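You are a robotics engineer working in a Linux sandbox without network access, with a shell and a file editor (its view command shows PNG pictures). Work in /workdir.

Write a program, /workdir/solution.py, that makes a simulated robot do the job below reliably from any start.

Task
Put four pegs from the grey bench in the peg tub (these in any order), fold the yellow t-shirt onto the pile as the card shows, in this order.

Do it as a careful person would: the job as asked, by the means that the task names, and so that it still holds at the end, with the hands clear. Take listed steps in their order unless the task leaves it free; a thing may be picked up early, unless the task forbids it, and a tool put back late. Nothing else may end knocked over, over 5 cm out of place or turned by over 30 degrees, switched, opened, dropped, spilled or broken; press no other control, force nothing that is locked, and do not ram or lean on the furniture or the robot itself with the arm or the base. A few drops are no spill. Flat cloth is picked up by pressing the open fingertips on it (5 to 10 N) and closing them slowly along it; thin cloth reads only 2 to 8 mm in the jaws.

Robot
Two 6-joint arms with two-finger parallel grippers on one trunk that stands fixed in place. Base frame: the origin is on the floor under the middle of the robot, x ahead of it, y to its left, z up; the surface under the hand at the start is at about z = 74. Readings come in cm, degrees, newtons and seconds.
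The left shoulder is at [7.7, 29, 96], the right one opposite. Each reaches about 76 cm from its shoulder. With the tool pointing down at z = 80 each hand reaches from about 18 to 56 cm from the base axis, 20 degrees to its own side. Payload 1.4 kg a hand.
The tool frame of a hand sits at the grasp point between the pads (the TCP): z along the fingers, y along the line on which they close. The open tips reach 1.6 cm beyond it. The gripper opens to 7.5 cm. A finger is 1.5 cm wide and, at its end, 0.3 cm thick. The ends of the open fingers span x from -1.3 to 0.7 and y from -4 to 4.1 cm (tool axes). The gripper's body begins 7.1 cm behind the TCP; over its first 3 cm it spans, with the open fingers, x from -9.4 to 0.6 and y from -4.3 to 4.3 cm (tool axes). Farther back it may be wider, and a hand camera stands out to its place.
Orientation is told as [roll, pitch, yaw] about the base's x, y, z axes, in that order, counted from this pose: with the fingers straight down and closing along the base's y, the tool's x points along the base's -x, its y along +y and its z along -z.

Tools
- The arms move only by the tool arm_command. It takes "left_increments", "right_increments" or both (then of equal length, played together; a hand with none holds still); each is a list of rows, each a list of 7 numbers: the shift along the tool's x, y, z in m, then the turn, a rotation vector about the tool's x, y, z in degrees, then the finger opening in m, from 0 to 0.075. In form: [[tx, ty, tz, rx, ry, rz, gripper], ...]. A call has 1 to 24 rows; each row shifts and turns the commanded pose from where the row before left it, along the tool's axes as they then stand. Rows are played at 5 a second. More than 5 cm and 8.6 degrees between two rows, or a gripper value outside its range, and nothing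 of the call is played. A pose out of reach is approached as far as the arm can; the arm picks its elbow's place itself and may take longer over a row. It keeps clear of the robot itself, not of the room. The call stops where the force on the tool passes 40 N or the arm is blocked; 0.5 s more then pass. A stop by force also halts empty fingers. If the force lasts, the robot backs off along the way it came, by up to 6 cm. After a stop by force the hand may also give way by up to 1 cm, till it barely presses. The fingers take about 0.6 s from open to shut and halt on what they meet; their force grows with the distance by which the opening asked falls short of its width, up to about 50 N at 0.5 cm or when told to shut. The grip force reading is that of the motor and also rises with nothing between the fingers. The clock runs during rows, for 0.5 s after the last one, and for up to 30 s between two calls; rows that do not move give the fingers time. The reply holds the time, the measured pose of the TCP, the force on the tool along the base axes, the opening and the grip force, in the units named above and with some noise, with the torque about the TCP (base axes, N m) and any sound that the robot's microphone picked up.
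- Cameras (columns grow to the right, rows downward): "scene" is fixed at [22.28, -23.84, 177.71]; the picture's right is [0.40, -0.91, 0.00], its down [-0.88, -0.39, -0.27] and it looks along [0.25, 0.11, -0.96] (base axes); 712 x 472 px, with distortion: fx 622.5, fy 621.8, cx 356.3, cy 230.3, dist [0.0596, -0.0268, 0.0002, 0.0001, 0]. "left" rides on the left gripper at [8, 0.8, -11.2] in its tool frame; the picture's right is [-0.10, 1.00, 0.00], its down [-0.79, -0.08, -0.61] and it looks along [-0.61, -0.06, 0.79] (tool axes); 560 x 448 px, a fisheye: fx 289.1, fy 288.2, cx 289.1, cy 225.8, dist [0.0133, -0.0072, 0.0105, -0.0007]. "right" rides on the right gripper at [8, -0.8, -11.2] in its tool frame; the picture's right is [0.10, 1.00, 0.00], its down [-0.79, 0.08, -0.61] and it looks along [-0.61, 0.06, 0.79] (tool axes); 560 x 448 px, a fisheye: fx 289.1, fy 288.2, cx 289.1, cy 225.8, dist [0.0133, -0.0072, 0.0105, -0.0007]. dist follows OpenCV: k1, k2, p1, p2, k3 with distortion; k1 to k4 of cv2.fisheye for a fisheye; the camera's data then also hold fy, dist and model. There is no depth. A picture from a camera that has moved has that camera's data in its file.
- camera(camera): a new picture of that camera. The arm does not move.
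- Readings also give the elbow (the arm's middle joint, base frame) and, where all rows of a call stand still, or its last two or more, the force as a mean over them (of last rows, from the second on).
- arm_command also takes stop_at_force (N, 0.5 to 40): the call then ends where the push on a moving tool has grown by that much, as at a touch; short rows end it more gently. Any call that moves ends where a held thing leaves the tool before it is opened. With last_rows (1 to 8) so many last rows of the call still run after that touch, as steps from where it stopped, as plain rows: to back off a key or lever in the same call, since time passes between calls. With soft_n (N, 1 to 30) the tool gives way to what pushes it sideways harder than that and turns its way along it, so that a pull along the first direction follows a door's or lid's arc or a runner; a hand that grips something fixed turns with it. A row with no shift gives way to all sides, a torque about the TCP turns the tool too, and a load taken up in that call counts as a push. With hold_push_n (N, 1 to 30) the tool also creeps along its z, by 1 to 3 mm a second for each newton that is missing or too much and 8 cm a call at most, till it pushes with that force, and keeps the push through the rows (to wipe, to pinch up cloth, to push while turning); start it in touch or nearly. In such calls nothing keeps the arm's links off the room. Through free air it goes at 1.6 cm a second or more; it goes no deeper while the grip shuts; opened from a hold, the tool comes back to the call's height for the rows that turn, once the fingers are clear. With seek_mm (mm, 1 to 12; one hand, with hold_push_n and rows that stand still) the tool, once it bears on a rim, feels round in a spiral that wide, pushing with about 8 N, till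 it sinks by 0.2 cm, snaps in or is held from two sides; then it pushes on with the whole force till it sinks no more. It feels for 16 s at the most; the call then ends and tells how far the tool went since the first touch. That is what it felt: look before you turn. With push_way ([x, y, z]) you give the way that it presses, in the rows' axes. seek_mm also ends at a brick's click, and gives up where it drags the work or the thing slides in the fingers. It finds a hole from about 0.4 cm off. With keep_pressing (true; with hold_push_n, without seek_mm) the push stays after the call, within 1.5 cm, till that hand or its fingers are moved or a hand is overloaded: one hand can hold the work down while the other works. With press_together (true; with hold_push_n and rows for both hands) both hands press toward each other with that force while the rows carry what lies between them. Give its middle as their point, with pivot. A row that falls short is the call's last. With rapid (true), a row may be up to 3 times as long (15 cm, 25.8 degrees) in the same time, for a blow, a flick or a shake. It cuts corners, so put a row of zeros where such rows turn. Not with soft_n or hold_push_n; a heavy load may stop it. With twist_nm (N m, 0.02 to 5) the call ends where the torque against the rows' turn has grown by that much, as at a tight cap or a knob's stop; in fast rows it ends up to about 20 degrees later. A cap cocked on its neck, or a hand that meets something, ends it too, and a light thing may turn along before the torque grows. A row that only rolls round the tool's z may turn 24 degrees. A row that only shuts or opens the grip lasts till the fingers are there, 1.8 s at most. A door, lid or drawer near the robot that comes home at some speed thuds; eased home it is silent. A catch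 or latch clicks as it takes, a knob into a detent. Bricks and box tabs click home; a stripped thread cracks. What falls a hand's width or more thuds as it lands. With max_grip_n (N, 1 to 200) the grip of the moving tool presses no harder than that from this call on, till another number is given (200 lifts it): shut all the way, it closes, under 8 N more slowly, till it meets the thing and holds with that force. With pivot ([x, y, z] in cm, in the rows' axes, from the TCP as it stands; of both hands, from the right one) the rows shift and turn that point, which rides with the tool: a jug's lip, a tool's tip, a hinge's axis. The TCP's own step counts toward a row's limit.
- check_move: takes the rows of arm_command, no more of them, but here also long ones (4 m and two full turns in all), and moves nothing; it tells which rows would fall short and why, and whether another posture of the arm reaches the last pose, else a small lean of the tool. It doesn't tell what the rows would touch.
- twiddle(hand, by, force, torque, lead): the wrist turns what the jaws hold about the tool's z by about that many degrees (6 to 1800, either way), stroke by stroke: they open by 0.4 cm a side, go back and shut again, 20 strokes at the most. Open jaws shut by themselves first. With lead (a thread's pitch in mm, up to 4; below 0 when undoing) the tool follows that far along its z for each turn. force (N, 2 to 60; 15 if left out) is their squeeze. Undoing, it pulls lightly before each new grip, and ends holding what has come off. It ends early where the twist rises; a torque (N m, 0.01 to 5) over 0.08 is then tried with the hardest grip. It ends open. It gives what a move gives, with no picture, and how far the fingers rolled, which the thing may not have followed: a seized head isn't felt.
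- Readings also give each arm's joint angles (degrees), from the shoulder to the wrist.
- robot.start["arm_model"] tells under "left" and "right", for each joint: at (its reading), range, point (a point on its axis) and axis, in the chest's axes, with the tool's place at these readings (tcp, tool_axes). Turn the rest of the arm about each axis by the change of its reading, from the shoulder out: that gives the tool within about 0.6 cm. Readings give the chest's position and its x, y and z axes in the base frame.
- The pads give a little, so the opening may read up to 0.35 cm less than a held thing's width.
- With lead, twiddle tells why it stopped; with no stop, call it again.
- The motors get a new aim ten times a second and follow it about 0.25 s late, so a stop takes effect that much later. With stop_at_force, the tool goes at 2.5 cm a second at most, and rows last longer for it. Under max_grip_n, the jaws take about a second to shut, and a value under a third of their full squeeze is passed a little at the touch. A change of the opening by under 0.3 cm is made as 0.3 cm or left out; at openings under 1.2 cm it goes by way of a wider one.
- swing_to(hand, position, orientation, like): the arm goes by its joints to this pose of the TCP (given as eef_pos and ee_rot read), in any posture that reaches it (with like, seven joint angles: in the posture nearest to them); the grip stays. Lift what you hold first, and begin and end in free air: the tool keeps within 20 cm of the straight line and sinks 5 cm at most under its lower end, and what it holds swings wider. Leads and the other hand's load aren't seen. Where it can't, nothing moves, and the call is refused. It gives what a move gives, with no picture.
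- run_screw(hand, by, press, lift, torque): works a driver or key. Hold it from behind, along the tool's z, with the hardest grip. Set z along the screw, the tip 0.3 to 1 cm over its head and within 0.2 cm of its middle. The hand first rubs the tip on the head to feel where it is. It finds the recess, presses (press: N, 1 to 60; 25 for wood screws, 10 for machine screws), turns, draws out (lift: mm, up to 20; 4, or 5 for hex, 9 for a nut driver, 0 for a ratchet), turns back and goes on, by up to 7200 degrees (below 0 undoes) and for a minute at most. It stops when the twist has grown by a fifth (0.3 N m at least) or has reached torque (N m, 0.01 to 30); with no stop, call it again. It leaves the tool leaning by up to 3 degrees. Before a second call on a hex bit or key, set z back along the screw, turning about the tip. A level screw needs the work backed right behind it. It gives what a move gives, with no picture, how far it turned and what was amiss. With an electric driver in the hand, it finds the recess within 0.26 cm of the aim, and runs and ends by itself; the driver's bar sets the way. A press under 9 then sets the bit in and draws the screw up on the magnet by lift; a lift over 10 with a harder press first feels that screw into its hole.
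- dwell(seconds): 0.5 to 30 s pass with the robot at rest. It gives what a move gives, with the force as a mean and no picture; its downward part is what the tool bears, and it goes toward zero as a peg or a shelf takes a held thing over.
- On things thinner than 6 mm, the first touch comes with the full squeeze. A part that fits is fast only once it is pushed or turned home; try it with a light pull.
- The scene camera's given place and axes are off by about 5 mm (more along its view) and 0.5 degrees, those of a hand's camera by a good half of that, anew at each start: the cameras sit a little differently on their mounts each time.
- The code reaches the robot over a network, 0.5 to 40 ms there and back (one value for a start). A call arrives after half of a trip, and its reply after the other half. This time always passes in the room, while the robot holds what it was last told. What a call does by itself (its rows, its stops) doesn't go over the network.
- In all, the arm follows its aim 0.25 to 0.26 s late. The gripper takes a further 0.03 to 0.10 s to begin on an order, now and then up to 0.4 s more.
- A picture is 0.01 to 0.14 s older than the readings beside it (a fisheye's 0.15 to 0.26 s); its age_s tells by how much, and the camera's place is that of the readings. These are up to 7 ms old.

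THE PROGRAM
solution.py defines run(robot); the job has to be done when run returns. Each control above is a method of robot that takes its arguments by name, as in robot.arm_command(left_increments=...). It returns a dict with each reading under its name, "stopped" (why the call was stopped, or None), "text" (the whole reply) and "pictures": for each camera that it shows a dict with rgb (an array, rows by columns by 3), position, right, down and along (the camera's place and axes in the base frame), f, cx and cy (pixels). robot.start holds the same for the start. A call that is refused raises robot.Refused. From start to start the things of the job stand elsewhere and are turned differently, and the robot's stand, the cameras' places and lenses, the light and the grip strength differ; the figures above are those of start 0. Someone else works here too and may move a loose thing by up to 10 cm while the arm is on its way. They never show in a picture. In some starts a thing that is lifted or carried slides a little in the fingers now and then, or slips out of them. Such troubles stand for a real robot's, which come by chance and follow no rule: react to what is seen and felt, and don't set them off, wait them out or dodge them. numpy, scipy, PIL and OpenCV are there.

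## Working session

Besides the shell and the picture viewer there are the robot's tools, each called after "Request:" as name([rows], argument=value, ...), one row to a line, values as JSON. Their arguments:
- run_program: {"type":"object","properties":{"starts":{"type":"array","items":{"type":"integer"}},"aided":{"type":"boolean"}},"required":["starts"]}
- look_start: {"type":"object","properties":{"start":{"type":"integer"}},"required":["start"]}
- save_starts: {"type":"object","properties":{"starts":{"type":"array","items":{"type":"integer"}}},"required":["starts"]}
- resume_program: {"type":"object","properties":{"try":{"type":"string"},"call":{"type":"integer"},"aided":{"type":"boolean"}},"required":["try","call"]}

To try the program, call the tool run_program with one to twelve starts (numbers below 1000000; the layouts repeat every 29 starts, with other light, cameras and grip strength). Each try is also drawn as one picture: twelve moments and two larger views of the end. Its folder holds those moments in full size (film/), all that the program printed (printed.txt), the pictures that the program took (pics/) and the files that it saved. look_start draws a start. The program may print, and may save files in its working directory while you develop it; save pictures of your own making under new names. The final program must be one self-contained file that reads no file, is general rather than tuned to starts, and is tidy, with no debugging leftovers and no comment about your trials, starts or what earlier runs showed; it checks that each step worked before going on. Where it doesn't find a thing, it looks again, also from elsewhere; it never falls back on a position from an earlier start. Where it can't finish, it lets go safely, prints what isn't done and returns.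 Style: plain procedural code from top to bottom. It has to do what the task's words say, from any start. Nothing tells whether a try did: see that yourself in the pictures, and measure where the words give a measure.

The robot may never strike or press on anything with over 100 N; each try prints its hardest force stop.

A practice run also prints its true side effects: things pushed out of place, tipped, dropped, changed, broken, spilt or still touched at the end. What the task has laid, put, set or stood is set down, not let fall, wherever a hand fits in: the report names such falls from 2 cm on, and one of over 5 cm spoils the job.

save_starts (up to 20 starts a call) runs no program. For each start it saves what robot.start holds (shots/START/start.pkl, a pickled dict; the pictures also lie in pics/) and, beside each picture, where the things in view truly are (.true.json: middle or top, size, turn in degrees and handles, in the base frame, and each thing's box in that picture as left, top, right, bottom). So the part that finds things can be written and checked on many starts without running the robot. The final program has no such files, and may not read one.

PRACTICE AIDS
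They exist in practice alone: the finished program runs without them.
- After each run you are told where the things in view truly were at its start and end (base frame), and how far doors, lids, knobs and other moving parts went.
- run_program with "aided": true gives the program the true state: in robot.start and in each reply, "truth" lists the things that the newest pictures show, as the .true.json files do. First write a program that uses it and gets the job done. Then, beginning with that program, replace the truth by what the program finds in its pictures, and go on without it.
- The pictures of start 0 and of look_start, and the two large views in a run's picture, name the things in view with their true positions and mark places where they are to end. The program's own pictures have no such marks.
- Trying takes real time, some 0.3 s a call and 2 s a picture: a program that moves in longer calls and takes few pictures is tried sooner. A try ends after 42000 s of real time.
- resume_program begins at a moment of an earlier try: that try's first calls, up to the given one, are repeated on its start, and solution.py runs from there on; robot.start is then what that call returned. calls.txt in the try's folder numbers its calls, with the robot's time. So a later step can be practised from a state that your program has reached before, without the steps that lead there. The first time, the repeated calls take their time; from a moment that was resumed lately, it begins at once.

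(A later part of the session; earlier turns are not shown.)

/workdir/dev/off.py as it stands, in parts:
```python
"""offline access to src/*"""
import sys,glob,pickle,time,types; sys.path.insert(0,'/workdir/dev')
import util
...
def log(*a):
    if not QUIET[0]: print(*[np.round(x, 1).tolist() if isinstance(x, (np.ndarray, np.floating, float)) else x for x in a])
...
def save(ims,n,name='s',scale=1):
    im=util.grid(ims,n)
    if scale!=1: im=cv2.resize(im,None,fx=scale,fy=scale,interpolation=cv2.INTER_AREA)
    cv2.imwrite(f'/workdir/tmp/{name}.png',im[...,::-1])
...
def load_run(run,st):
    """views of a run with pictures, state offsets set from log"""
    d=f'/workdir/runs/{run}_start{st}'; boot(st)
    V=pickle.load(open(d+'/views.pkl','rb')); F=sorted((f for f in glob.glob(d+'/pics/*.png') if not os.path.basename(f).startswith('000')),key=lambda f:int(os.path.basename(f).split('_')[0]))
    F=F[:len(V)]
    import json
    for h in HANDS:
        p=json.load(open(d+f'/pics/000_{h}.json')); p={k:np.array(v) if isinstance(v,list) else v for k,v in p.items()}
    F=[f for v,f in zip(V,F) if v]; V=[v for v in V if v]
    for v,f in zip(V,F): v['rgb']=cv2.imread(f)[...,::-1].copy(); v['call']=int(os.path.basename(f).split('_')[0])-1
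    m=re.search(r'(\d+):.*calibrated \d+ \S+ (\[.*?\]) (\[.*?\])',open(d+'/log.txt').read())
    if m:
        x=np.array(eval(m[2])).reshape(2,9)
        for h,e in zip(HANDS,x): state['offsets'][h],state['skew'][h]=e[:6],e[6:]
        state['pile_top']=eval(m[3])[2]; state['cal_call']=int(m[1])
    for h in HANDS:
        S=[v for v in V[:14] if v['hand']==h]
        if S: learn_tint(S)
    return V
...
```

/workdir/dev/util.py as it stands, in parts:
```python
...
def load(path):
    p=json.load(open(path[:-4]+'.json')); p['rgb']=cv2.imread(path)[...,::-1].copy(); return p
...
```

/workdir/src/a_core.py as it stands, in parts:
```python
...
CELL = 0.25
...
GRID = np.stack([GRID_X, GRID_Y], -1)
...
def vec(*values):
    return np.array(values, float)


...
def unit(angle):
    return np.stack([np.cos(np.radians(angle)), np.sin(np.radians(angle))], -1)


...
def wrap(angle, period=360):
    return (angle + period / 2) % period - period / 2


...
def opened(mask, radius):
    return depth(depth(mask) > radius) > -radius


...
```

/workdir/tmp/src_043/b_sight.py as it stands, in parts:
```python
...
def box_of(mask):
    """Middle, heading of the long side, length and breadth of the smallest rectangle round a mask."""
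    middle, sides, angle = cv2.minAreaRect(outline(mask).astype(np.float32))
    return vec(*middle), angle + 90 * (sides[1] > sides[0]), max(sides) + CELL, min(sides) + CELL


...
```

View /workdir/tmp/s.png

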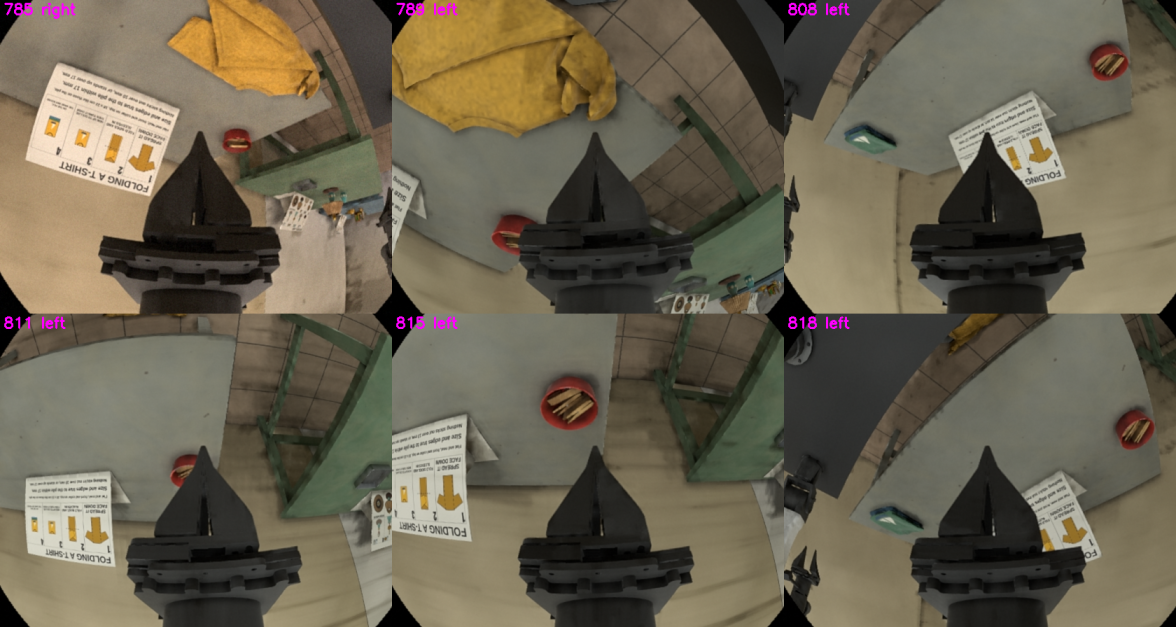

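```bash
cd /workdir; cat dev/fin2.py | head -30; python3 dev/stk.py 052 235 240 243 245 246 252 257 258 | cut -c1-250; python3 dev/fin2.py 052 235 243 246 252 258 240
```

```text
"""fin2.py run starts: sides, packet and FIRST stack"""
from off import *
run=sys.argv[1]; ims=[]; H=64; Z=2
for st in sys.argv[2:]:
    L=open(f'runs/{run}_start{st}/log.txt').read().split('\n'); n=0; want={}
    for l in L:
        m=re.match(r'\S+ seen (\d+)',l)
        if m: n=int(m[1])
        m=re.match(r'\S+ checkpoint (flat|sides|hem)',l)
        if m: want[m[1]]=n
        if re.match(r'\S+ stack',l): want.setdefault('stack',n)
    row=[]
    for n in want.values():
        im,m,t,call=pickle.loads(zlib.decompress(open(f'runs/{run}_start{st}/top{n:02d}.pkl','rb').read())); r,c=np.argwhere(m).mean(0).astype(int)
        h=112 if m.sum()*CELL**2>520 else H
        im=np.pad(im,((h,h),(h,h),(0,0)))[r:r+2*h,c:c+2*h]; S=200; z=S/2/h; im=cv2.resize(im,(S,S),interpolation=cv2.INTER_AREA if z<1 else cv2.INTER_CUBIC)
        cv2.putText(im,f"{st}/{n} z{t.get('top_z')}",(2,12),0,.4,(255,255,255),1); row.append(im)
    ims+=row+[np.zeros((200,200,3),np.uint8)]*(4-len(row))
save(ims,8)
== 235
    625:986/4049 dock [45.2,-36.0] 15.0 49.8 3.2 40
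    628:999/4060 dragged right [46.1,-50.3] [-0.9,16.0] 20.0 [0.5,-0.9,0.8]
  slid g[45.9, -36.0] -4 blue[-0.1 -1.3] -3
    640:1012/4073 STOP stopped in row 4 (right hand): the force on the tool passed its limit at 40 N (the readings are from after the stop); the commanded pose is now the mea
    642:1015/4077 dragged right [45.9,-35.3] [-1.8,-2.1] 20.0 [0.0,0.7,0.2]
  slid g[45.2, -37.2] -2 blue[-0.2 -1.1] -2
    651:1024/4087 dragged right [45.2,-36.5] [0.3,2.3] 18.0 [0.4,-0.4,0.6]
  slid g[45.3, -35.4] 8 blue[ 0.2 -0.3] -3
    664:1038/4101 dragged right [45.3,-34.7] [-0.1,-3.1] 6.3 [-0.3,0.5,0.6]
  slid g[44.9, -37.6] 12 blue[ 0.2 -0.1] -3
    684:1069/4338 laid [0.4,-0.4,0.7] [0.4,0.1,0.6] 0.8 0.6
  stack g[44.9, -37.6] 12 blue[ 0.2 -0.1] -3 c[-2.7 -0.7] N[ 8.3 -0.2]z78.9 top82.8 [  8.8 -11.7] [6.4 8.4] [-12.7   6.4] [-10.6  -9.1]
    695:1086/4388 off [-1.2,-1.0] 7.3 True
    698:1094/4425 pushed right [25.4,46.1,101.3,37.1,111.5,-77.8] 256.0 [44.7,-50.8,-14.0] [0.2,0.0,0.1]
  stack g[44.9, -51.9] -16 blue[-0.1 -0.8] -2 c[-2.6 -0.6] N[ 8.4 -0.1]z78.9 top82.9 [7.7 7.4] [-12.7   6.2] [-10.4  -9.2] [  9.  -11.6]
    706:1104/4435 pile now [45.2,-50.9,-13.0,20.9,17.2]
== 240
    510:821/2957 dock [45.0,-25.2] 0.0 50.6 4.0 40
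    514:836/2970 dragged right [46.3,-52.9] [-0.7,16.0] 16.8 [0.8,-2.0,1.0]
  slid g[47.2, -38.8] 2 blue[-0.1 -0.9] -2
    522:846/2982 dragged right [46.5,-38.7] [-1.6,15.2] -3.7 [-0.3,-1.7,0.9]
  slid g[45.1, -25.5] 0 blue[-0.1 -1. ] -3
    541:876/3210 laid [0.4,-0.3,0.3] [0.3,-0.4,0.3] 0.4 0.6
  stack g[45.1, -25.4] 0 blue[-0.1 -1.1] -3 c[-0.6 -0.2] N[11.8 -1.3]z78.0 top82.1 [11.6  6.5] [-9.7  8.7] [-10.4  -8.7] [10.7 -9.9]
    551:896/3395 off [0.3,-0.4] 1.7 True
    554:904/3425 pushed right [37.5,64.4,64.4,65.0,107.3,-50.3] 284.0 [45.9,-39.1,14.0] [-0.2,0.1,-0.2]
  stack g[46.5, -38.9] 13 blue[ 0.3 -0.1] -3 c[-0.6 -0.1] N[11.7 -1.2]z78.0 top82.1 [10.6 -9.8] [11.6  6.6] [-9.6  8.9] [-10.5  -8.6]
    562:913/3434 pile now [45.5,-38.8,13.0,21.0,17.8]
    565:922/3467 pushed right [22.4,45.8,102.0,36.0,111.7,-79.8] 262.0 [46.2,-52.8,-8.0] [0.3,0.1,0.0]
  stack g[47.2, -52.8] -10 blue[-0.  -1.1] -1 c[-0.6 -0.1] N[11.8 -1.1]z77.9 top82.1 [11.6  6.7] [-9.7  8.8] [-10.3  -8.7] [10.8 -9.8]
    573:931/3478 pile now [46.4,-52.4,-10.0,21.0,17.8]
== 243
    492:777/2739 dock [43.5,-31.0] 5.0 42.5 3.9 40
    496:790/2750 dragged right [44.6,-47.5] [-1.1,16.0] -20.0 [-0.4,-1.1,0.7]
  slid g[44.6, -32.5] 13 blue[ 0.1 -0.3] -3
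    515:818/2951 laid [0.6,-0.0,0.5] [0.2,0.1,0.4] 0.5 0.4
  stack g[44.6, -32.5] 13 blue[ 0.1 -0.3] -3 c[-0.2 -1.1] N[11.7 -1.4]z78.3 top82.3 [  9.3 -12.5] [11.3  7.2] [-10.    7.3] [-9.8 -8.9]
    526:834/2998 off [0.5,-1.3] 0.7 True
    529:842/3037 pushed right [33.4,45.0,103.7,39.3,110.6,-68.1] 290.0 [47.1,-45.9,20.0] [-0.0,-0.0,0.4]
  stack g[48.7, -45.9] 19 blue[ 0.1 -0. ] -1 c[-0.1 -1.2] N[11.7 -1.6]z78.2 top82.2 [  9.2 -12.7] [11.5  7.2] [-10.    7.2] [-9.8 -9. ]
    537:853/3046 pile now [47.0,-46.2,20.0,21.4,17.8]
== 245
    575:919/3556 dock [46.5,-34.5] 25.0 29.6 2.8 40
    580:934/3569 dragged right [51.0,-48.2] [-5.0,15.2] -3.4 [1.3,-1.3,0.8]
  slid g[47.8, -34.9] 24 blue[-0.2 -0.9] -2
    597:966/3904 laid [0.4,0.2,0.9] [0.1,0.3,0.4] 0.6 0.6
  stack g[47.8, -34.9] 24 blue[-0.2 -0.9] -2 c[-0.9  0.3] N[10.8 -1.4]z78.3 top82.4 [ 10.7 -10. ] [9.3 8.2] [-10.    9.4] [-10.1  -8.6]
    608:987/4041 off [-0.6,-0.4] 0.0 True
    611:996/4075 pushed right [29.0,40.8,112.1,28.1,112.0,-87.3] 289.6 [52.8,-47.0,19.6] [-0.1,-0.0,0.4]
  stack g[53.2, -47.9] 17 blue[-0.   0.2] 1 c[-0.9  0.1] N[10.8 -1.7]z78.3 top82.4 [ 10.4 -10.3] [9.4 8. ] [-10.    9.3] [-10.3  -8.7]
    619:1006/4093 pile now [52.8,-47.3,18.6,21.5,17.6]
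== 246
    506:738/2722 dock [43.8,-24.8] 0.0 40.4 3.0 40
    509:750/2732 dragged right [43.2,-48.8] [0.3,16.0] -7.5 [-0.2,-0.9,0.4]
  slid g[44.2, -35.1] -2 blue[-0.2 -6.7] 0
    519:761/2742 dragged right [43.3,-34.6] [0.5,11.7] 0.0 [0.2,-0.3,0.6]
  slid g[44.9, -24.7] -2 blue[ -0.3 -10.8] 0
    538:791/2931 laid [0.5,0.0,-0.0] [0.6,0.0,0.8] 0.3 0.5
  stack g[44.8, -24.7] -2 blue[ -0.2 -10.8] 0 c[0.3 0.7] N[11.9 -1.4]z77.8 top82.8 [ 7.9 14.1] [-9.2 10. ] [-9.4 -8.4] [10.2 -9.9]
    548:806/2983 off [-0.0,0.4] 4.3 False
    551:814/3036 pushed right [37.2,67.6,57.9,68.2,107.4,-50.7] 264.0 [43.2,-36.6,-6.0] [0.1,0.2,0.0]
  stack g[43.7, -38.0] -9 blue[ 0.1 -7.4] 1 c[0.4 0.2] N[12.  -1.7]z77.5 top81.8 [ 8.3 13.1] [-9.1  9.6] [-9.4 -9.2] [10.8 -9.6]
    559:823/3061 pile now [43.1,-38.2,-9.0,21.8,17.5]
    562:830/3109 pushed right [21.5,53.9,85.8,51.9,108.8,-57.6] 276.0 [42.8,-48.2,6.0] [0.0,0.1,-0.0]
  stack g[42.2, -49.3] -1 blue[ 0.6 -0.3] 0 c[ 0.4 -0.2] N[11.9 -2. ]z77.5 top81.7 [ 7.7 13.2] [-9.3  9.3] [-9.2 -9.6] [10.9 -9.9]
    570:840/3132 pile now [41.8,-49.6,0.0,21.8,17.5]
== 252
    495:753/2463 dock [48.2,-31.8] 20.0 25.2 2.1 40
    499:766/2475 dragged right [52.9,-44.6] [-5.2,14.5] 1.9 [1.1,-1.4,0.9]
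  slid g[50.3, -31.3] 21 blue[-0.1 -0.7] -3
    516:794/2738 laid [0.6,0.2,0.7] [0.2,0.3,0.4] 0.3 0.4
  stack g[50.3, -31.3] 21 blue[-0.1 -0.7] -3 c[ 0.5 -1.2] N[11.5  2.6]z78.1 top82.2 [12.1 -9.7] [10.6  9. ] [-10.    8.1] [-9.9 -8.5]
    527:811/2783 off [1.0,-1.0] -3.5 True
    530:820/2811 pushed right [31.2,48.6,96.3,38.7,111.7,-80.5] 285.4 [53.6,-44.5,15.4] [0.1,0.0,0.2]
  stack g[55.0, -44.5] 14 blue[ 0.1 -0.1] 0 c[ 0.6 -1.3] N[11.7  2.6]z78.0 top82.2 [ 12.3 -10. ] [11.6  8. ] [-9.9  8. ] [-9.9 -8.7]
    541:832/2823 pile now [53.8,-44.8,16.4,21.5,17.7]
== 257
    692:1082/4526 dock [43.2,-25.0] 0.0 46.7 3.4 40
    697:1100/4541 dragged right [47.4,-49.8] [-2.6,15.8] -20.0 [1.0,-1.5,0.8]
  slid g[46.3, -35.9] 4 blue[ 0.2 -0.7] -2
    705:1109/4552 dragged right [45.4,-35.3] [-2.5,12.1] -7.4 [0.2,-1.4,0.8]
  slid g[43.7, -25.9] -1 blue[-0.1 -1.1] -3
    724:1144/4804 laid [0.5,-0.2,0.5] [0.6,0.1,0.3] 0.6 0.5
  stack g[43.7, -25.9] -1 blue[-0.1 -1.1] -3 c[-1.2 -0.1] N[8.9 0.6]z78.3 top82.1 [9.2 8.3] [-11.    8.5] [-11.   -7.7] [  8.7 -10.7]
    737:1162/4867 off [-0.4,-0.2] -1.2 True
    740:1170/4888 pushed right [38.4,61.3,70.8,62.0,107.1,-49.4] 283.0 [44.1,-38.4,13.0] [-0.1,0.5,-0.1]
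  stack g[44.9, -38.2] 11 blue[ 0.2 -0.1] -2 c[-1.2 -0.2] N[8.9 0.6]z78.3 top82.1 [  8.7 -10.8] [9.1 8.2] [-11.    8.5] [-11.   -7.7]
    748:1180/4896 pile now [43.8,-38.1,12.0,21.0,17.8]
    751:1188/4915 pushed right [25.1,41.8,110.1,33.3,111.4,-76.0] 288.0 [46.9,-49.6,18.0] [-0.1,0.4,-0.2]
  stack g[47.8, -49.3] 16 blue[ 0.1 -0.2] -2 c[-1.2 -0.2] N[9.  0.4]z78.3 top82.1 [  8.6 -10.9] [9.2 8.2] [-11.    8.6] [-11.1  -7.8]
    759:1198/4924 pile now [46.9,-49.3,17.0,21.0,17.8]
== 258
    588:936/3488 dock [47.0,-34.8] 25.0 48.5 3.5 40
    593:952/3501 dragged right [51.5,-58.1] [-3.0,15.7] 20.0 [2.7,-2.2,1.2]
  slid g[52.0, -44.7] 6 blue[ 0.1 -0.6] -3
    601:963/3514 dragged right [50.9,-44.0] [-4.6,10.9] 20.0 [2.6,-1.8,0.9]
  slid g[49.6, -35.1] 23 blue[-0.2 -0.9] -2
    617:988/3729 laid [1.1,-0.0,1.5] [0.3,0.3,0.1] 0.5 0.5
  stack g[49.5, -35.1] 23 blue[-0.1 -0.9] -2 c[-0.6 -0.3] N[10.9  2.7]z78.3 top82.0 [10.5 -9.8] [9.9 8.8] [-10.1   8.7] [-9.1 -9.4]
    628:1009/3856 off [-0.0,-1.1] 1.4 False
    631:1018/3890 pushed right [28.0,44.4,104.6,31.5,112.0,-88.4] 272.6 [51.6,-46.1,2.6] [-0.1,0.1,-0.3]
  stack g[52.5, -46.4] 0 blue[ 0.  -0.6] -1 c[-0.6 -0.3] N[11.   2.6]z78.3 top82.0 [10.5 -9.8] [9.9 8.7] [-10.1   8.8] [-9.6 -9. ]
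    639:1028/3901 pile now [51.8,-45.5,3.6,22.1,18.1]
    642:1036/3932 pushed right [10.7,58.0,77.0,47.9,111.8,-82.3] 267.6 [51.9,-57.5,-2.4] [-0.1,0.3,-0.2]
  stack g[52.5, -57.6] -5 blue[-0. -1.] -2 c[-0.6 -0.4] N[11.   2.6]z78.3 top82.0 [10.   8.7] [-10.1   8.8] [-9.2 -9.3] [10.5 -9.8]
    653:1048/3944 pile now [51.8,-56.8,-1.4,22.1,18.1]
```

View /workdir/tmp/s.png

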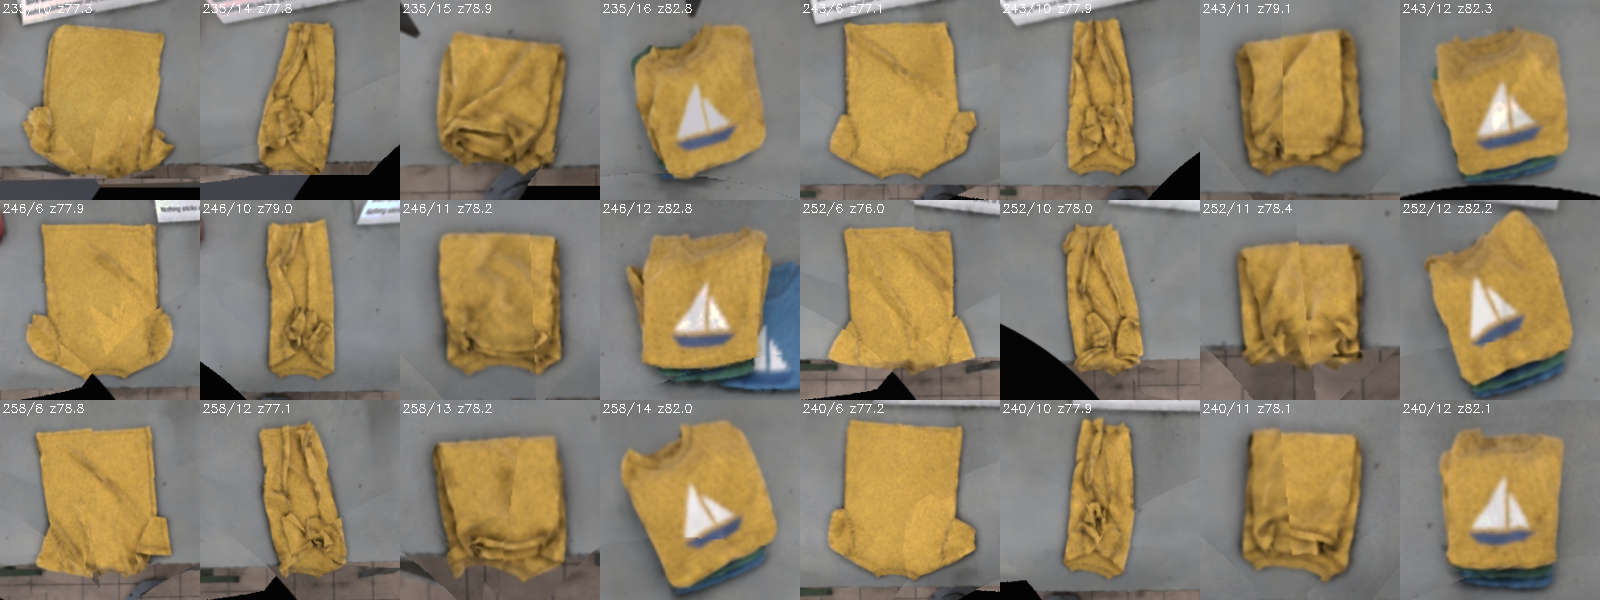

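```bash
cd /workdir; python3 - <<'E'
import sys; sys.path.insert(0,'/workdir/dev')
from off import *
ims=[]
for st in (246,243,235,252):
    d=f'/workdir/runs/052_start{st}'
    V=[v for v in pickle.load(open(d+'/views.pkl','rb')) if v]
    F=sorted((f for f in glob.glob(d+'/pics/*.png') if 'scene' not in f and not os.path.basename(f).startswith('000')),key=lambda f:int(os.path.basename(f).split('_')[0]))
    L=open(d+'/log.txt').read()
    c0=int(re.search(r'(\d+):\S+ laid',L)[1]); c1=int(re.findall(r'(\d+):\S+ pile now',L)[-1])
    sel=[(v,f) for v,f in zip(V,F) if c0<v['ncall']<=c1]
    print(st,len(V),len(F),[v['ncall'] for v,f in sel])
    for v,f in (sel[0],sel[-1]):
        t=[t for t in v['truth'] if 'yellow' in t['name']][0]
        im=cv2.imread(f)[...,::-1]
        yel=(im[...,0].astype(int)-im[...,2]>70)&(im[...,1].astype(int)-im[...,2]>50)
        n,lab,stt,cen=cv2.connectedComponentsWithStats(yel.astype(np.uint8)); k=1+stt[1:,4].argmax(); x,y=cen[k].astype(int)
        im=np.pad(im,((100,100),(100,100),(0,0)))[y:y+200,x:x+200]; im=cv2.resize(im,(400,400),interpolation=cv2.INTER_CUBIC)
        cv2.putText(im,f"{st} {v['ncall']}",(2,14),0,.5,(255,255,255),1); ims.append(im)
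    if st==246: print(t)
save(ims,4)
E
```

```text
246 127 127 [545, 548, 556, 559, 567, 570]
{'name': 'yellow t-shirt', 'centre': [42.6, -49.5, 79.3], 'corners': [[50.1, -36.2, 75.4], [33.1, -39.8, 79.7], [32.8, -58.7, 80.0], [52.9, -59.4, 77.3]], 'top_z': 81.7, 'own_corners': [[49.0, -36.6, 74.2], [50.1, -56.6, 78.3], [44.5, -56.1, 79.7], [47.7, -43.6, 78.9]], 'lies_open': 0.32, 'neck': [54.1, -51.5, 77.5]}
243 121 121 [523, 526, 534, 537]
235 149 149 [692, 695, 703, 706]
252 123 123 [524, 527, 535, 538, 541]
```

View /workdir/tmp/s.png

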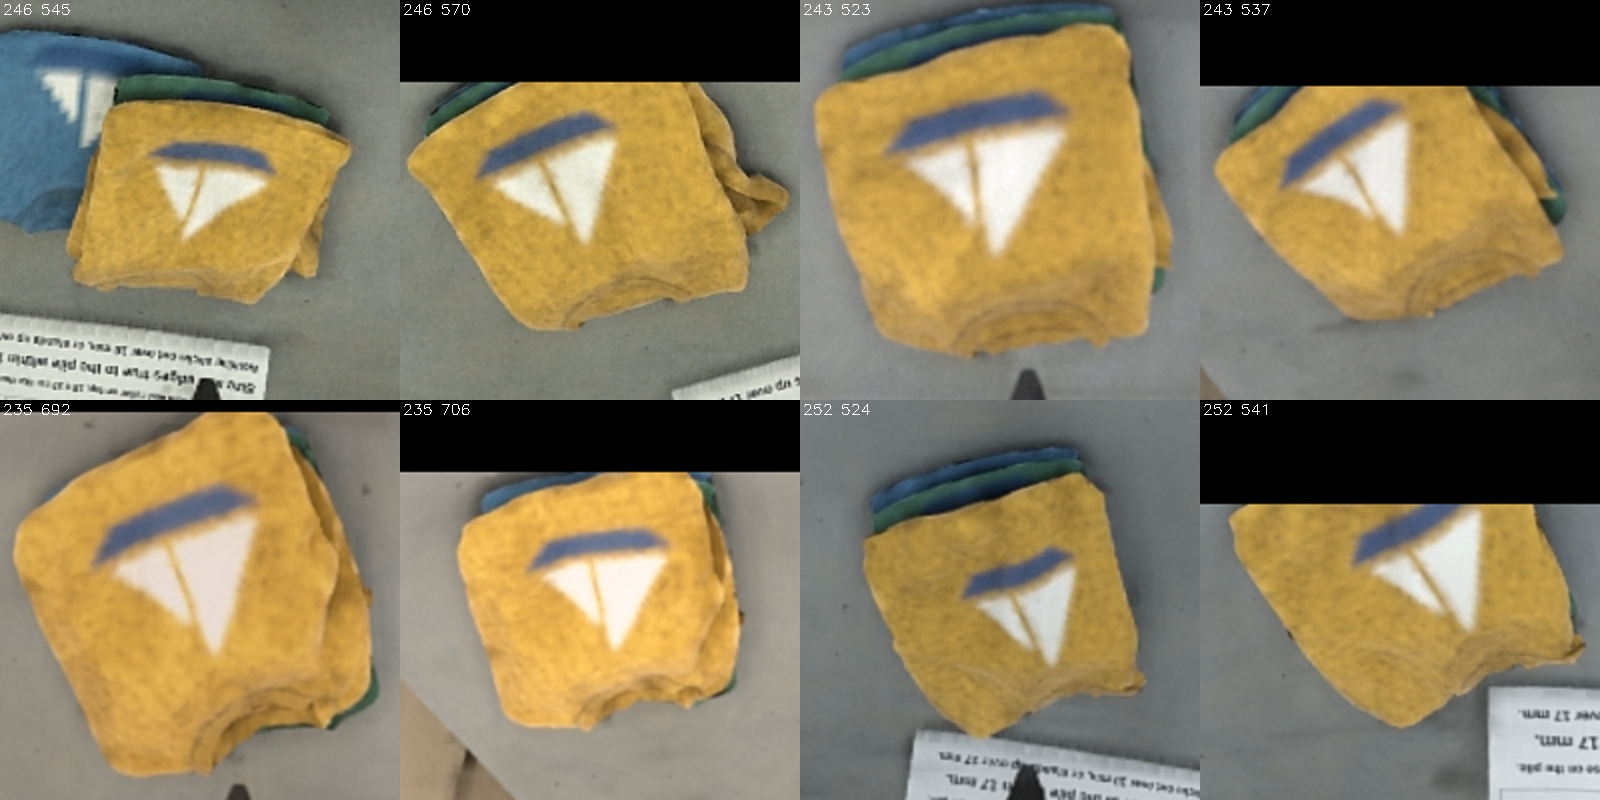

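```bash
cd /workdir; cat > dev/oc.py <<'E'
"""own corners (hem A, hem B, sleeves) in the packet's axes at sides / packet / stack"""
from off import *
for run_st in sys.argv[1:]:
    run,st=run_st.split(':')
    L=open(f'runs/{run}_start{st}/log.txt').read().split('\n'); n=0; want=[]
    for l in L:
        m=re.match(r'\S+ seen (\d+)',l)
        if m: n=int(m[1])
        m=re.match(r'\S+ checkpoint (sides|hem)',l)
        if m: want.append((m[1],n))
        if re.match(r'\S+ off',l): want.append(('stack',n))
    for tag,n in want:
        im,m,t,call=pickle.loads(zlib.decompress(open(f'runs/{run}_start{st}/top{n:02d}.pkl','rb').read()))
        if not t: continue
        C=np.array(t['corners'])[:,:2]; c=vec(*t['centre'][:2]); 
        mid,ang,a,b=box_of(opened(m,2.5))
        ang=wrap(ang,90) if a<30 else wrap(ang,180)
        f=lambda p:np.round(np.r_[(vec(*p[:2])-c)@unit(ang+vec(0,90)).T,p[2]],1).tolist()
        oc=sorted(t['own_corners'][:2],key=lambda p:p[1])
        print(run,st,f'{tag:5s}',n,round(a,1),round(b,1),'hem',*[f(p) for p in t['own_corners'][:2]],'sl',*[f(p) for p in t['own_corners'][2:]],'N',f(t['neck'])[:2])
E
python3 dev/oc.py 052:{235,240,243,245,246,252,257,258} | sed 's/, /,/g'; grep -c " laid " runs/0[3-5]*/log.txt | grep -v ":[01]$"
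```

```text
052 235 sides 14 41.5 19.6 hem [18.8,0.6,76.1] [19.2,-1.1,74.8] sl [-9.5,0.7,75.5] [-6.8,-0.5,76.1] N [-19.0,-0.2]
052 235 hem   15 20.4 19.4 hem [-6.3,5.6,74.7] [-9.5,-2.9,74.8] sl [-1.2,0.5,75.4] [1.7,-1.1,76.3] N [-10.9,-0.6]
052 235 stack 16 21.3 20.1 hem [6.4,0.4,80.3] [5.5,-4.9,80.1] sl [7.2,-3.6,79.0] [0.7,-0.9,79.3] N [11.0,-1.1]
052 240 sides 10 43.0 17.8 hem [20.8,4.3,76.2] [19.4,0.5,76.3] sl [-10.4,-0.5,75.7] [-7.5,4.9,76.8] N [-19.6,0.6]
052 240 hem   11 22.2 18.0 hem [-9.5,1.9,74.4] [-5.8,-5.2,74.9] sl [-2.4,-0.4,75.7] [-2.9,5.4,75.4] N [-11.6,0.3]
052 240 stack 12 21.4 19.0 hem [8.3,7.9,79.1] [6.3,-3.8,79.8] sl [5.8,-1.2,80.2] [5.4,5.1,79.4] N [12.4,-0.3]
052 243 sides 10 42.6 18.4 hem [20.6,2.8,75.9] [20.1,-1.4,76.3] sl [-6.4,-4.0,75.7] [-10.7,4.0,75.9] N [-19.5,0.9]
052 243 hem   11 21.5 18.7 hem [-7.8,3.0,74.7] [-4.4,-0.9,75.8] sl [0.1,-3.5,75.3] [-2.8,3.6,75.3] N [-10.8,0.4]
052 243 stack 12 20.9 20.2 hem [4.5,4.1,79.7] [6.3,-5.5,78.3] sl [3.5,-5.5,80.4] [3.9,2.6,79.1] N [11.8,-0.2]
052 245 sides 12 42.2 18.8 hem [20.1,3.2,76.8] [20.1,1.3,75.2] sl [-8.7,-2.6,75.8] [-7.2,4.7,75.3] N [-19.4,-1.7]
052 245 hem   13 21.2 19.5 hem [-8.3,0.9,74.7] [-5.3,-0.5,75.5] sl [-0.6,-2.5,75.4] [0.4,4.7,75.1] N [-10.9,-2.3]
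052 245 stack 14 21.2 20.2 hem [5.2,6.0,79.6] [8.6,-4.6,78.6] sl [3.3,-3.1,79.6] [1.1,4.6,80.9] N [11.6,-1.8]
052 246 sides 10 43.0 18.3 hem [20.3,0.8,75.5] [21.7,-1.5,75.3] sl [-7.6,-4.9,76.0] [-7.5,3.9,76.4] N [-19.4,0.8]
052 246 hem   11 21.5 19.0 hem [-7.7,2.1,74.6] [-10.1,-4.4,74.6] sl [-1.9,-5.9,75.5] [0.4,4.1,75.9] N [-10.9,-0.1]
052 246 stack 12 21.4 20.6 hem [7.3,12.7,74.2] [7.7,-7.0,79.4] sl [2.2,-6.3,80.8] [5.1,5.7,77.4] N [11.6,-2.0]
052 252 sides 10 41.0 19.0 hem [22.2,0.4,74.7] [19.2,-2.5,76.0] sl [-14.6,-6.1,77.1] [-10.6,4.3,77.2] N [-15.9,2.8]
052 252 hem   11 19.2 18.0 hem [-6.5,0.4,75.1] [-3.3,-4.8,75.5] sl [-7.2,-7.7,75.4] [-4.5,4.1,76.4] N [-7.4,2.2]
052 252 stack 12 23.1 20.0 hem [4.3,6.0,80.1] [4.0,-9.7,76.9] sl [9.1,-9.4,76.3] [4.5,3.5,80.4] N [11.0,3.9]
052 257 sides 16 41.9 18.5 hem [21.8,1.5,76.3] [19.1,-0.4,75.5] sl [-9.6,1.6,75.3] [-11.7,4.8,75.9] N [-18.7,0.4]
052 257 hem   17 20.7 18.7 hem [-7.9,-0.2,74.7] [-5.4,-2.3,75.4] sl [-1.1,2.2,75.3] [-4.0,5.4,75.3] N [-10.2,0.6]
052 257 stack 18 21.2 19.8 hem [7.6,3.1,80.1] [5.8,-6.5,79.2] sl [7.3,0.7,80.4] [3.6,4.9,80.4] N [10.1,0.5]
052 258 sides 12 42.1 19.7 hem [21.4,0.8,75.9] [19.2,-5.9,75.9] sl [-12.3,-2.8,75.8] [-12.7,4.6,75.6] N [-17.5,3.5]
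052 258 hem   13 20.0 19.9 hem [-8.2,2.3,74.5] [-5.7,-4.8,75.6] sl [-4.6,-2.9,75.5] [-5.0,3.8,74.9] N [-9.5,2.4]
052 258 stack 14 22.7 20.5 hem [6.5,4.0,79.5] [6.3,-8.7,78.7] sl [6.6,-3.3,79.7] [5.3,6.1,80.1] N [11.6,2.6]
runs/036_start179/log.txt:3
runs/036_start183/log.txt:2
runs/036_start184/log.txt:2
runs/036_start192/log.txt:2
```

```bash
cd /workdir; cat > dev/sq.py <<'E'
"""stack extents seen vs truth corners"""
from off import *
import ast
for d in sorted(glob.glob('runs/0[345]*_start*')):
    if not os.path.exists(d+'/ck_docked.pkl') or not os.path.exists(d+'/log.txt'): continue
    run,st=re.search(r'(\d+)_start(\d+)',d).groups()
    if int(run)<int(sys.argv[1]): continue
    L=open(d+'/log.txt').read().split('\n'); n=0; want=[]; g=None
    for l in L:
        m=re.match(r'\S+ seen (\d+)',l)
        if m: n=int(m[1])
        m=re.search(r"stack \('gree', (\[.*?\]), (\S+),",l)
        if m: g=ast.literal_eval(m[1]),float(m[2])
        if re.match(r'\S+ off',l): want.append((n,g,l.split(' off ')[1]))
    pile=pickle.loads(zlib.decompress(open(d+'/ck_docked.pkl','rb').read()))['pile']
    for n,g,offl in want:
        im,m,t,call=pickle.loads(zlib.decompress(open(f'{d}/top{n:02d}.pkl','rb').read()))
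        ax=unit(pile[2]+vec(0,90)).T
        P=(GRID[m]-pile[:2])@ax; Q=(GRID[opened(m,2.5)]-pile[:2])@ax
        s=f"{run} {st:>3} all x[{P[:,0].min():5.1f},{P[:,0].max():4.1f}] y[{P[:,1].min():5.1f},{P[:,1].max():4.1f}] body x[{Q[:,0].min():5.1f},{Q[:,0].max():4.1f}] y[{Q[:,1].min():5.1f},{Q[:,1].max():4.1f}]"
        if t and g:
            ang=pile[2]+wrap(g[1]-pile[2],90); T=(np.array(t['corners']+t['own_corners']+[t['neck']])[:,:2]-g[0][:2])@unit(ang+vec(0,90)).T
            s+=f" true x[{T[:,0].min():5.1f},{T[:,0].max():4.1f}] y[{T[:,1].min():5.1f},{T[:,1].max():4.1f}] da {ang-pile[2]:4.1f} top {t['top_z']}"
        print(s,offl)
E
python3 dev/sq.py 36
```

```text
036 177 all x[-11.1,11.2] y[ -9.9, 9.7] body x[-11.1,10.8] y[ -9.8, 9.7] true x[-10.3,12.6] y[-10.7, 9.9] da -0.2 top 81.7 [-0.0,0.2,-1.9,0.6,1.6] True
036 179 all x[-10.4,10.4] y[ -9.8,10.3] body x[-10.4,10.1] y[ -9.8,10.3] true x[ -9.5,12.2] y[-11.0, 9.4] da  3.7 top 82.4 [-0.6,-0.4,7.0,-1.1,2.9] True
036 179 all x[ -9.7,14.5] y[-10.4,10.2] body x[ -9.7,12.4] y[-10.0,10.1] true x[ -9.2,15.5] y[-11.3,10.2] da  3.7 top 82.5 [1.1,1.2,-10.4,0.1,2.1] False
036 179 all x[-10.4,12.1] y[-10.0,11.4] body x[-10.4,10.8] y[-10.0,11.2] true x[ -8.9,12.1] y[-10.5, 8.5] da  3.7 top 82.6 [0.1,0.5,1.4,0.1,3.6] False
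036 181 all x[-10.6,11.4] y[-10.5, 9.1] body x[-10.5,11.0] y[-10.4, 9.1] true x[-10.4,11.5] y[-10.3, 8.4] da -2.0 top 82.2 [0.3,-0.6,-3.0,0.5,1.4] True
036 183 all x[-10.9,11.0] y[ -9.5, 9.7] body x[-10.9,10.9] y[ -9.4, 9.7] true x[-10.4,11.0] y[ -9.4,10.4] da  2.3 top 82.0 [-0.1,-0.2,6.3,0.3,2.4] True
036 183 all x[-10.3,10.2] y[ -9.4,11.1] body x[-10.3,10.2] y[ -9.2,11.1] true x[-10.3,10.6] y[ -9.8,11.2] da  2.3 top 81.4 [0.2,1.0,-2.2,0.2,2.6] True
036 184 all x[ -9.9,11.9] y[ -9.1, 9.4] body x[ -9.9,11.6] y[ -9.1, 9.3] true x[-10.0,13.1] y[ -8.5,10.1] da -0.3 top 81.6 [0.6,-0.4,6.2,0.8,0.7] True
036 192 all x[-10.5,13.5] y[-10.0, 9.9] body x[-10.4,13.0] y[-10.0, 9.9] true x[-10.4,11.6] y[ -9.7, 9.7] da -0.5 top 82.0 [1.3,-0.0,2.6,2.3,2.4] True
036 192 all x[-11.6,11.8] y[-11.3,10.6] body x[-11.6,11.5] y[-11.0,10.6] true x[-11.7, 9.1] y[-10.8,10.5] da -0.5 top 82.5 [-0.1,-0.4,1.8,1.8,4.3] False
036 196 all x[-12.1, 9.4] y[ -9.5, 7.8] body x[-12.0, 8.7] y[ -9.4, 7.8] true x[-12.6, 9.1] y[-10.0, 7.9] da -1.5 top 82.5 [-1.5,-0.8,-3.7,-0.9,0.1] True
036 202 all x[ -9.8,12.7] y[ -9.3,10.3] body x[ -9.7,12.2] y[ -9.3,10.2] true x[-10.1,12.4] y[ -9.3,11.5] da  0.9 top 81.5 [1.1,-0.1,4.0,1.3,1.9] True
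043 203 all x[-11.9,12.1] y[ -9.5, 9.4] body x[-11.8,11.3] y[ -9.5, 9.3] true x[-12.1,11.2] y[ -9.2, 9.5] da -1.0 top 81.3 [-0.5,-0.2] 6.8 True
043 205 all x[-10.7,11.1] y[-10.6, 9.3] body x[-10.7,10.0] y[-10.6, 8.8] true x[-10.2,10.2] y[ -9.9, 9.5] da -2.7 top 82.2 [-0.5,-0.7] -5.0 True
043 213 all x[-10.4,11.9] y[-10.7, 9.4] body x[-10.4,11.2] y[-10.4, 9.4] true x[-10.4,11.4] y[ -8.9, 9.2] da -1.6 top 81.9 [0.2,-0.3] 0.0 True
043 215 all x[-11.2,10.4] y[-10.0, 9.7] body x[-11.1,10.0] y[-10.0, 9.4] true x[-11.1,10.4] y[ -9.7, 8.7] da -3.2 top 82.2 [-0.9,-0.0] 6.7 True
043 225 all x[-10.6,12.0] y[-10.6,10.2] body x[-10.6,11.6] y[-10.4,10.2] true x[-10.6,12.0] y[-10.1, 9.0] da -0.6 top 81.8 [0.1,-0.2] -1.6 False
043 227 all x[-11.2,11.3] y[-10.6,10.1] body x[-11.1,10.6] y[-10.6,10.0] true x[-10.3,11.0] y[-10.7,10.1] da -2.8 top 81.7 [-0.1,-0.2] -8.9 True
052 235 all x[-12.2,10.0] y[-10.8, 8.9] body x[-12.1, 9.9] y[-10.6, 8.7] true x[-12.7, 8.8] y[-11.7, 8.4] da -2.0 top 82.8 [-1.2,-1.0] 7.3 True
052 240 all x[-10.2,11.3] y[ -9.8, 9.0] body x[-10.2,11.1] y[ -9.8, 9.0] true x[-10.4,11.8] y[ -9.9, 8.7] da  0.0 top 82.1 [0.3,-0.4] 1.7 True
052 243 all x[ -9.8,11.5] y[-11.3, 8.9] body x[ -9.7,11.1] y[-11.1, 8.8] true x[-10.0,11.7] y[-12.5, 7.3] da  0.0 top 82.3 [0.5,-1.3] 0.7 True
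052 245 all x[-10.8,10.1] y[-10.1,10.0] body x[-10.8,10.1] y[-10.0,10.0] true x[-10.1,10.8] y[-10.0, 9.4] da -2.6 top 82.4 [-0.6,-0.4] 0.0 True
052 246 all x[-10.0,10.5] y[-10.1,11.9] body x[-10.0,10.2] y[-10.1,11.1] true x[ -9.4,11.9] y[ -9.9,14.1] da -2.0 top 82.8 [-0.0,0.4] 4.3 False
052 252 all x[ -9.8,13.4] y[-11.2, 9.0] body x[ -9.8,13.0] y[-11.1, 8.9] true x[-10.0,12.1] y[-10.9, 9.0] da -1.4 top 82.2 [1.0,-1.0] -3.5 True
052 257 all x[-10.7,11.3] y[-10.2, 9.2] body x[-10.7,10.3] y[-10.2, 9.2] true x[-11.0, 9.2] y[-10.7, 8.5] da -1.0 top 82.1 [-0.4,-0.2] -1.2 True
052 258 all x[-11.0,12.1] y[-11.5, 9.1] body x[-11.0,11.2] y[-11.5, 9.1] true x[-10.1,10.9] y[ -9.8, 8.8] da -3.6 top 82.0 [-0.0,-1.1] 1.4 False
```

```bash
cd /workdir; cat > dev/sq2.py <<'E'
"""neatness numbers for every stack view"""
from off import *
for d in sorted(glob.glob('runs/0[345]*_start*')):
    if not os.path.exists(d+'/ck_docked.pkl') or not os.path.exists(d+'/log.txt'): continue
    run,st=re.search(r'(\d+)_start(\d+)',d).groups()
    if int(run)<int(sys.argv[1]): continue
    L=open(d+'/log.txt').read().split('\n'); n=0; want=[]
    for l in L:
        m=re.match(r'\S+ seen (\d+)',l)
        if m: n=int(m[1])
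        if re.match(r'\S+ checkpoint hem',l): want=[n]
        if re.match(r'\S+ stack',l): want.append(n)
    s=f'{run} {st:>3}'
    for n in want:
        im,m,t,call=pickle.loads(zlib.decompress(open(f'{d}/top{n:02d}.pkl','rb').read()))
        middle, angle, *sides = box_of(opened(m, 2.5))
        spots = (GRID[m] - middle) @ unit(angle + vec(0, 90)).T
        lo,hi=np.percentile(spots,(2,98),axis=0); k=(hi-lo)/.96*.02
        out2=max((lo-k-spots.min(0)).max(),(spots.max(0)-hi-k).max())
        s+=f" | {sides[0]:.1f}x{sides[1]:.1f} o{(abs(spots)-vec(*sides)/2).max():.1f}/{out2:.1f} f{100*len(spots)*CELL**2/np.prod(sides):.0f}"
    print(s)
E
python3 dev/sq2.py 36
```

```text
036 177 | 22.3x19.0 o0.4/1.1 f87 | 22.0x19.6 o0.0/0.6 f89 | 23.8x19.2 o0.1/0.8 f85 | 22.3x19.1 o0.9/1.4 f89 | 21.7x19.2 o0.4/0.7 f90 | 21.6x19.3 o0.4/0.8 f89 | 21.8x19.3 o0.2/0.7 f89
036 179 | 19.3x19.1 o0.4/0.7 f89 | 20.7x20.0 o0.0/0.8 f82 | 21.0x19.9 o2.2/2.3 f86 | 21.5x21.2 o1.6/1.7 f84 | 22.8x21.0 o1.9/1.5 f86 | 22.3x21.4 o2.2/1.7 f84 | 21.2x21.1 o0.8/1.2 f84
036 181 | 22.0x18.1 o0.2/1.0 f91 | 22.0x19.5 o0.4/1.1 f88
036 183 | 21.9x17.8 o0.3/1.0 f93 | 21.0x20.0 o0.1/0.9 f85 | 20.9x20.2 o-0.0/0.8 f86 | 21.2x19.5 o-0.0/0.8 f86 | 24.3x19.7 o0.1/1.0 f82 | 23.1x19.9 o0.2/0.9 f84
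036 184 | 22.2x18.3 o0.4/1.0 f92 | 21.4x18.4 o0.3/0.7 f89
036 192 | 18.9x17.9 o0.3/1.0 f84 | 23.2x20.2 o1.1/1.5 f87 | 23.0x22.1 o0.6/1.2 f83 | 24.7x21.0 o0.2/0.9 f83 | 24.8x21.2 o0.1/0.8 f82 | 22.2x22.0 o0.4/1.1 f84
036 196 | 21.2x18.4 o0.4/0.7 f89 | 20.0x17.5 o0.6/0.9 f85 | 20.1x15.6 o1.3/1.7 f87
036 202 | 20.2x19.0 o0.6/0.7 f92 | 21.8x19.6 o0.4/0.9 f88
043 203 | 20.0x18.9 o0.0/0.7 f90 | 22.4x19.0 o0.5/0.9 f91 | 22.8x19.2 o0.5/0.9 f91 | 22.5x19.4 o0.6/0.9 f92 | 22.4x19.6 o0.7/1.0 f92 | 11.4x7.9 o16.7/1.4 f288
043 205 | 21.2x18.8 o0.4/1.1 f91 | 20.7x19.1 o0.8/1.1 f91 | 20.3x19.0 o1.1/1.1 f93 | 20.3x19.0 o1.2/1.5 f93
043 213 | 21.7x19.8 o0.4/0.9 f90 | 22.0x19.9 o0.6/1.3 f90 | 21.9x20.4 o0.6/1.3 f87 | 21.5x20.0 o0.9/1.3 f91 | 20.1x19.0 o3.3/2.1 f92
043 215 | 19.5x17.8 o0.1/0.4 f94 | 21.9x18.9 o0.2/1.0 f83 | 21.2x18.6 o0.3/1.0 f88 | 19.8x18.5 o0.6/0.9 f90
043 225 | 22.3x19.0 o0.4/0.9 f90 | 22.0x20.8 o0.4/0.8 f88 | 22.4x20.8 o0.2/1.0 f86 | 22.4x21.1 o0.1/1.1 f85 | 23.0x22.3 o0.3/1.3 f85
043 227 | 21.0x19.5 o-0.1/0.6 f89 | 21.9x19.9 o0.6/1.5 f90 | 22.1x20.1 o0.7/1.6 f89 | 22.0x20.2 o0.8/1.7 f89 | 21.4x20.0 o0.8/1.5 f89
052 235 | 20.4x19.4 o0.2/0.8 f91 | 21.3x20.1 o0.1/1.1 f84 | 20.7x20.0 o0.3/1.0 f86
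052 240 | 22.2x18.0 o0.6/1.3 f92 | 21.4x19.0 o0.1/0.8 f89 | 21.5x19.1 o0.2/0.9 f88 | 21.4x19.0 o0.2/0.8 f89
052 243 | 21.5x18.7 o0.4/1.0 f92 | 20.9x20.2 o0.3/0.9 f87 | 20.8x20.1 o0.2/0.7 f85
052 245 | 21.2x19.5 o0.4/1.1 f90 | 21.2x20.2 o-0.1/1.1 f87 | 21.1x19.9 o0.0/1.1 f89
052 246 | 21.5x19.0 o0.6/1.1 f93 | 21.4x20.6 o0.7/1.6 f86 | 21.5x21.2 o1.7/2.5 f88 | 22.3x21.4 o1.4/2.3 f86
052 252 | 19.2x18.0 o0.1/0.4 f93 | 23.1x20.0 o0.4/1.6 f86 | 22.8x20.0 o0.4/1.6 f87
052 257 | 20.7x18.7 o0.3/0.7 f93 | 21.2x19.8 o0.9/1.1 f90 | 21.8x19.3 o0.5/1.1 f88 | 21.7x19.4 o0.6/1.2 f88
052 258 | 20.0x19.9 o0.5/0.8 f92 | 22.7x20.5 o0.5/1.2 f89 | 22.4x20.3 o1.0/1.4 f91 | 22.1x20.6 o1.1/1.4 f90
```

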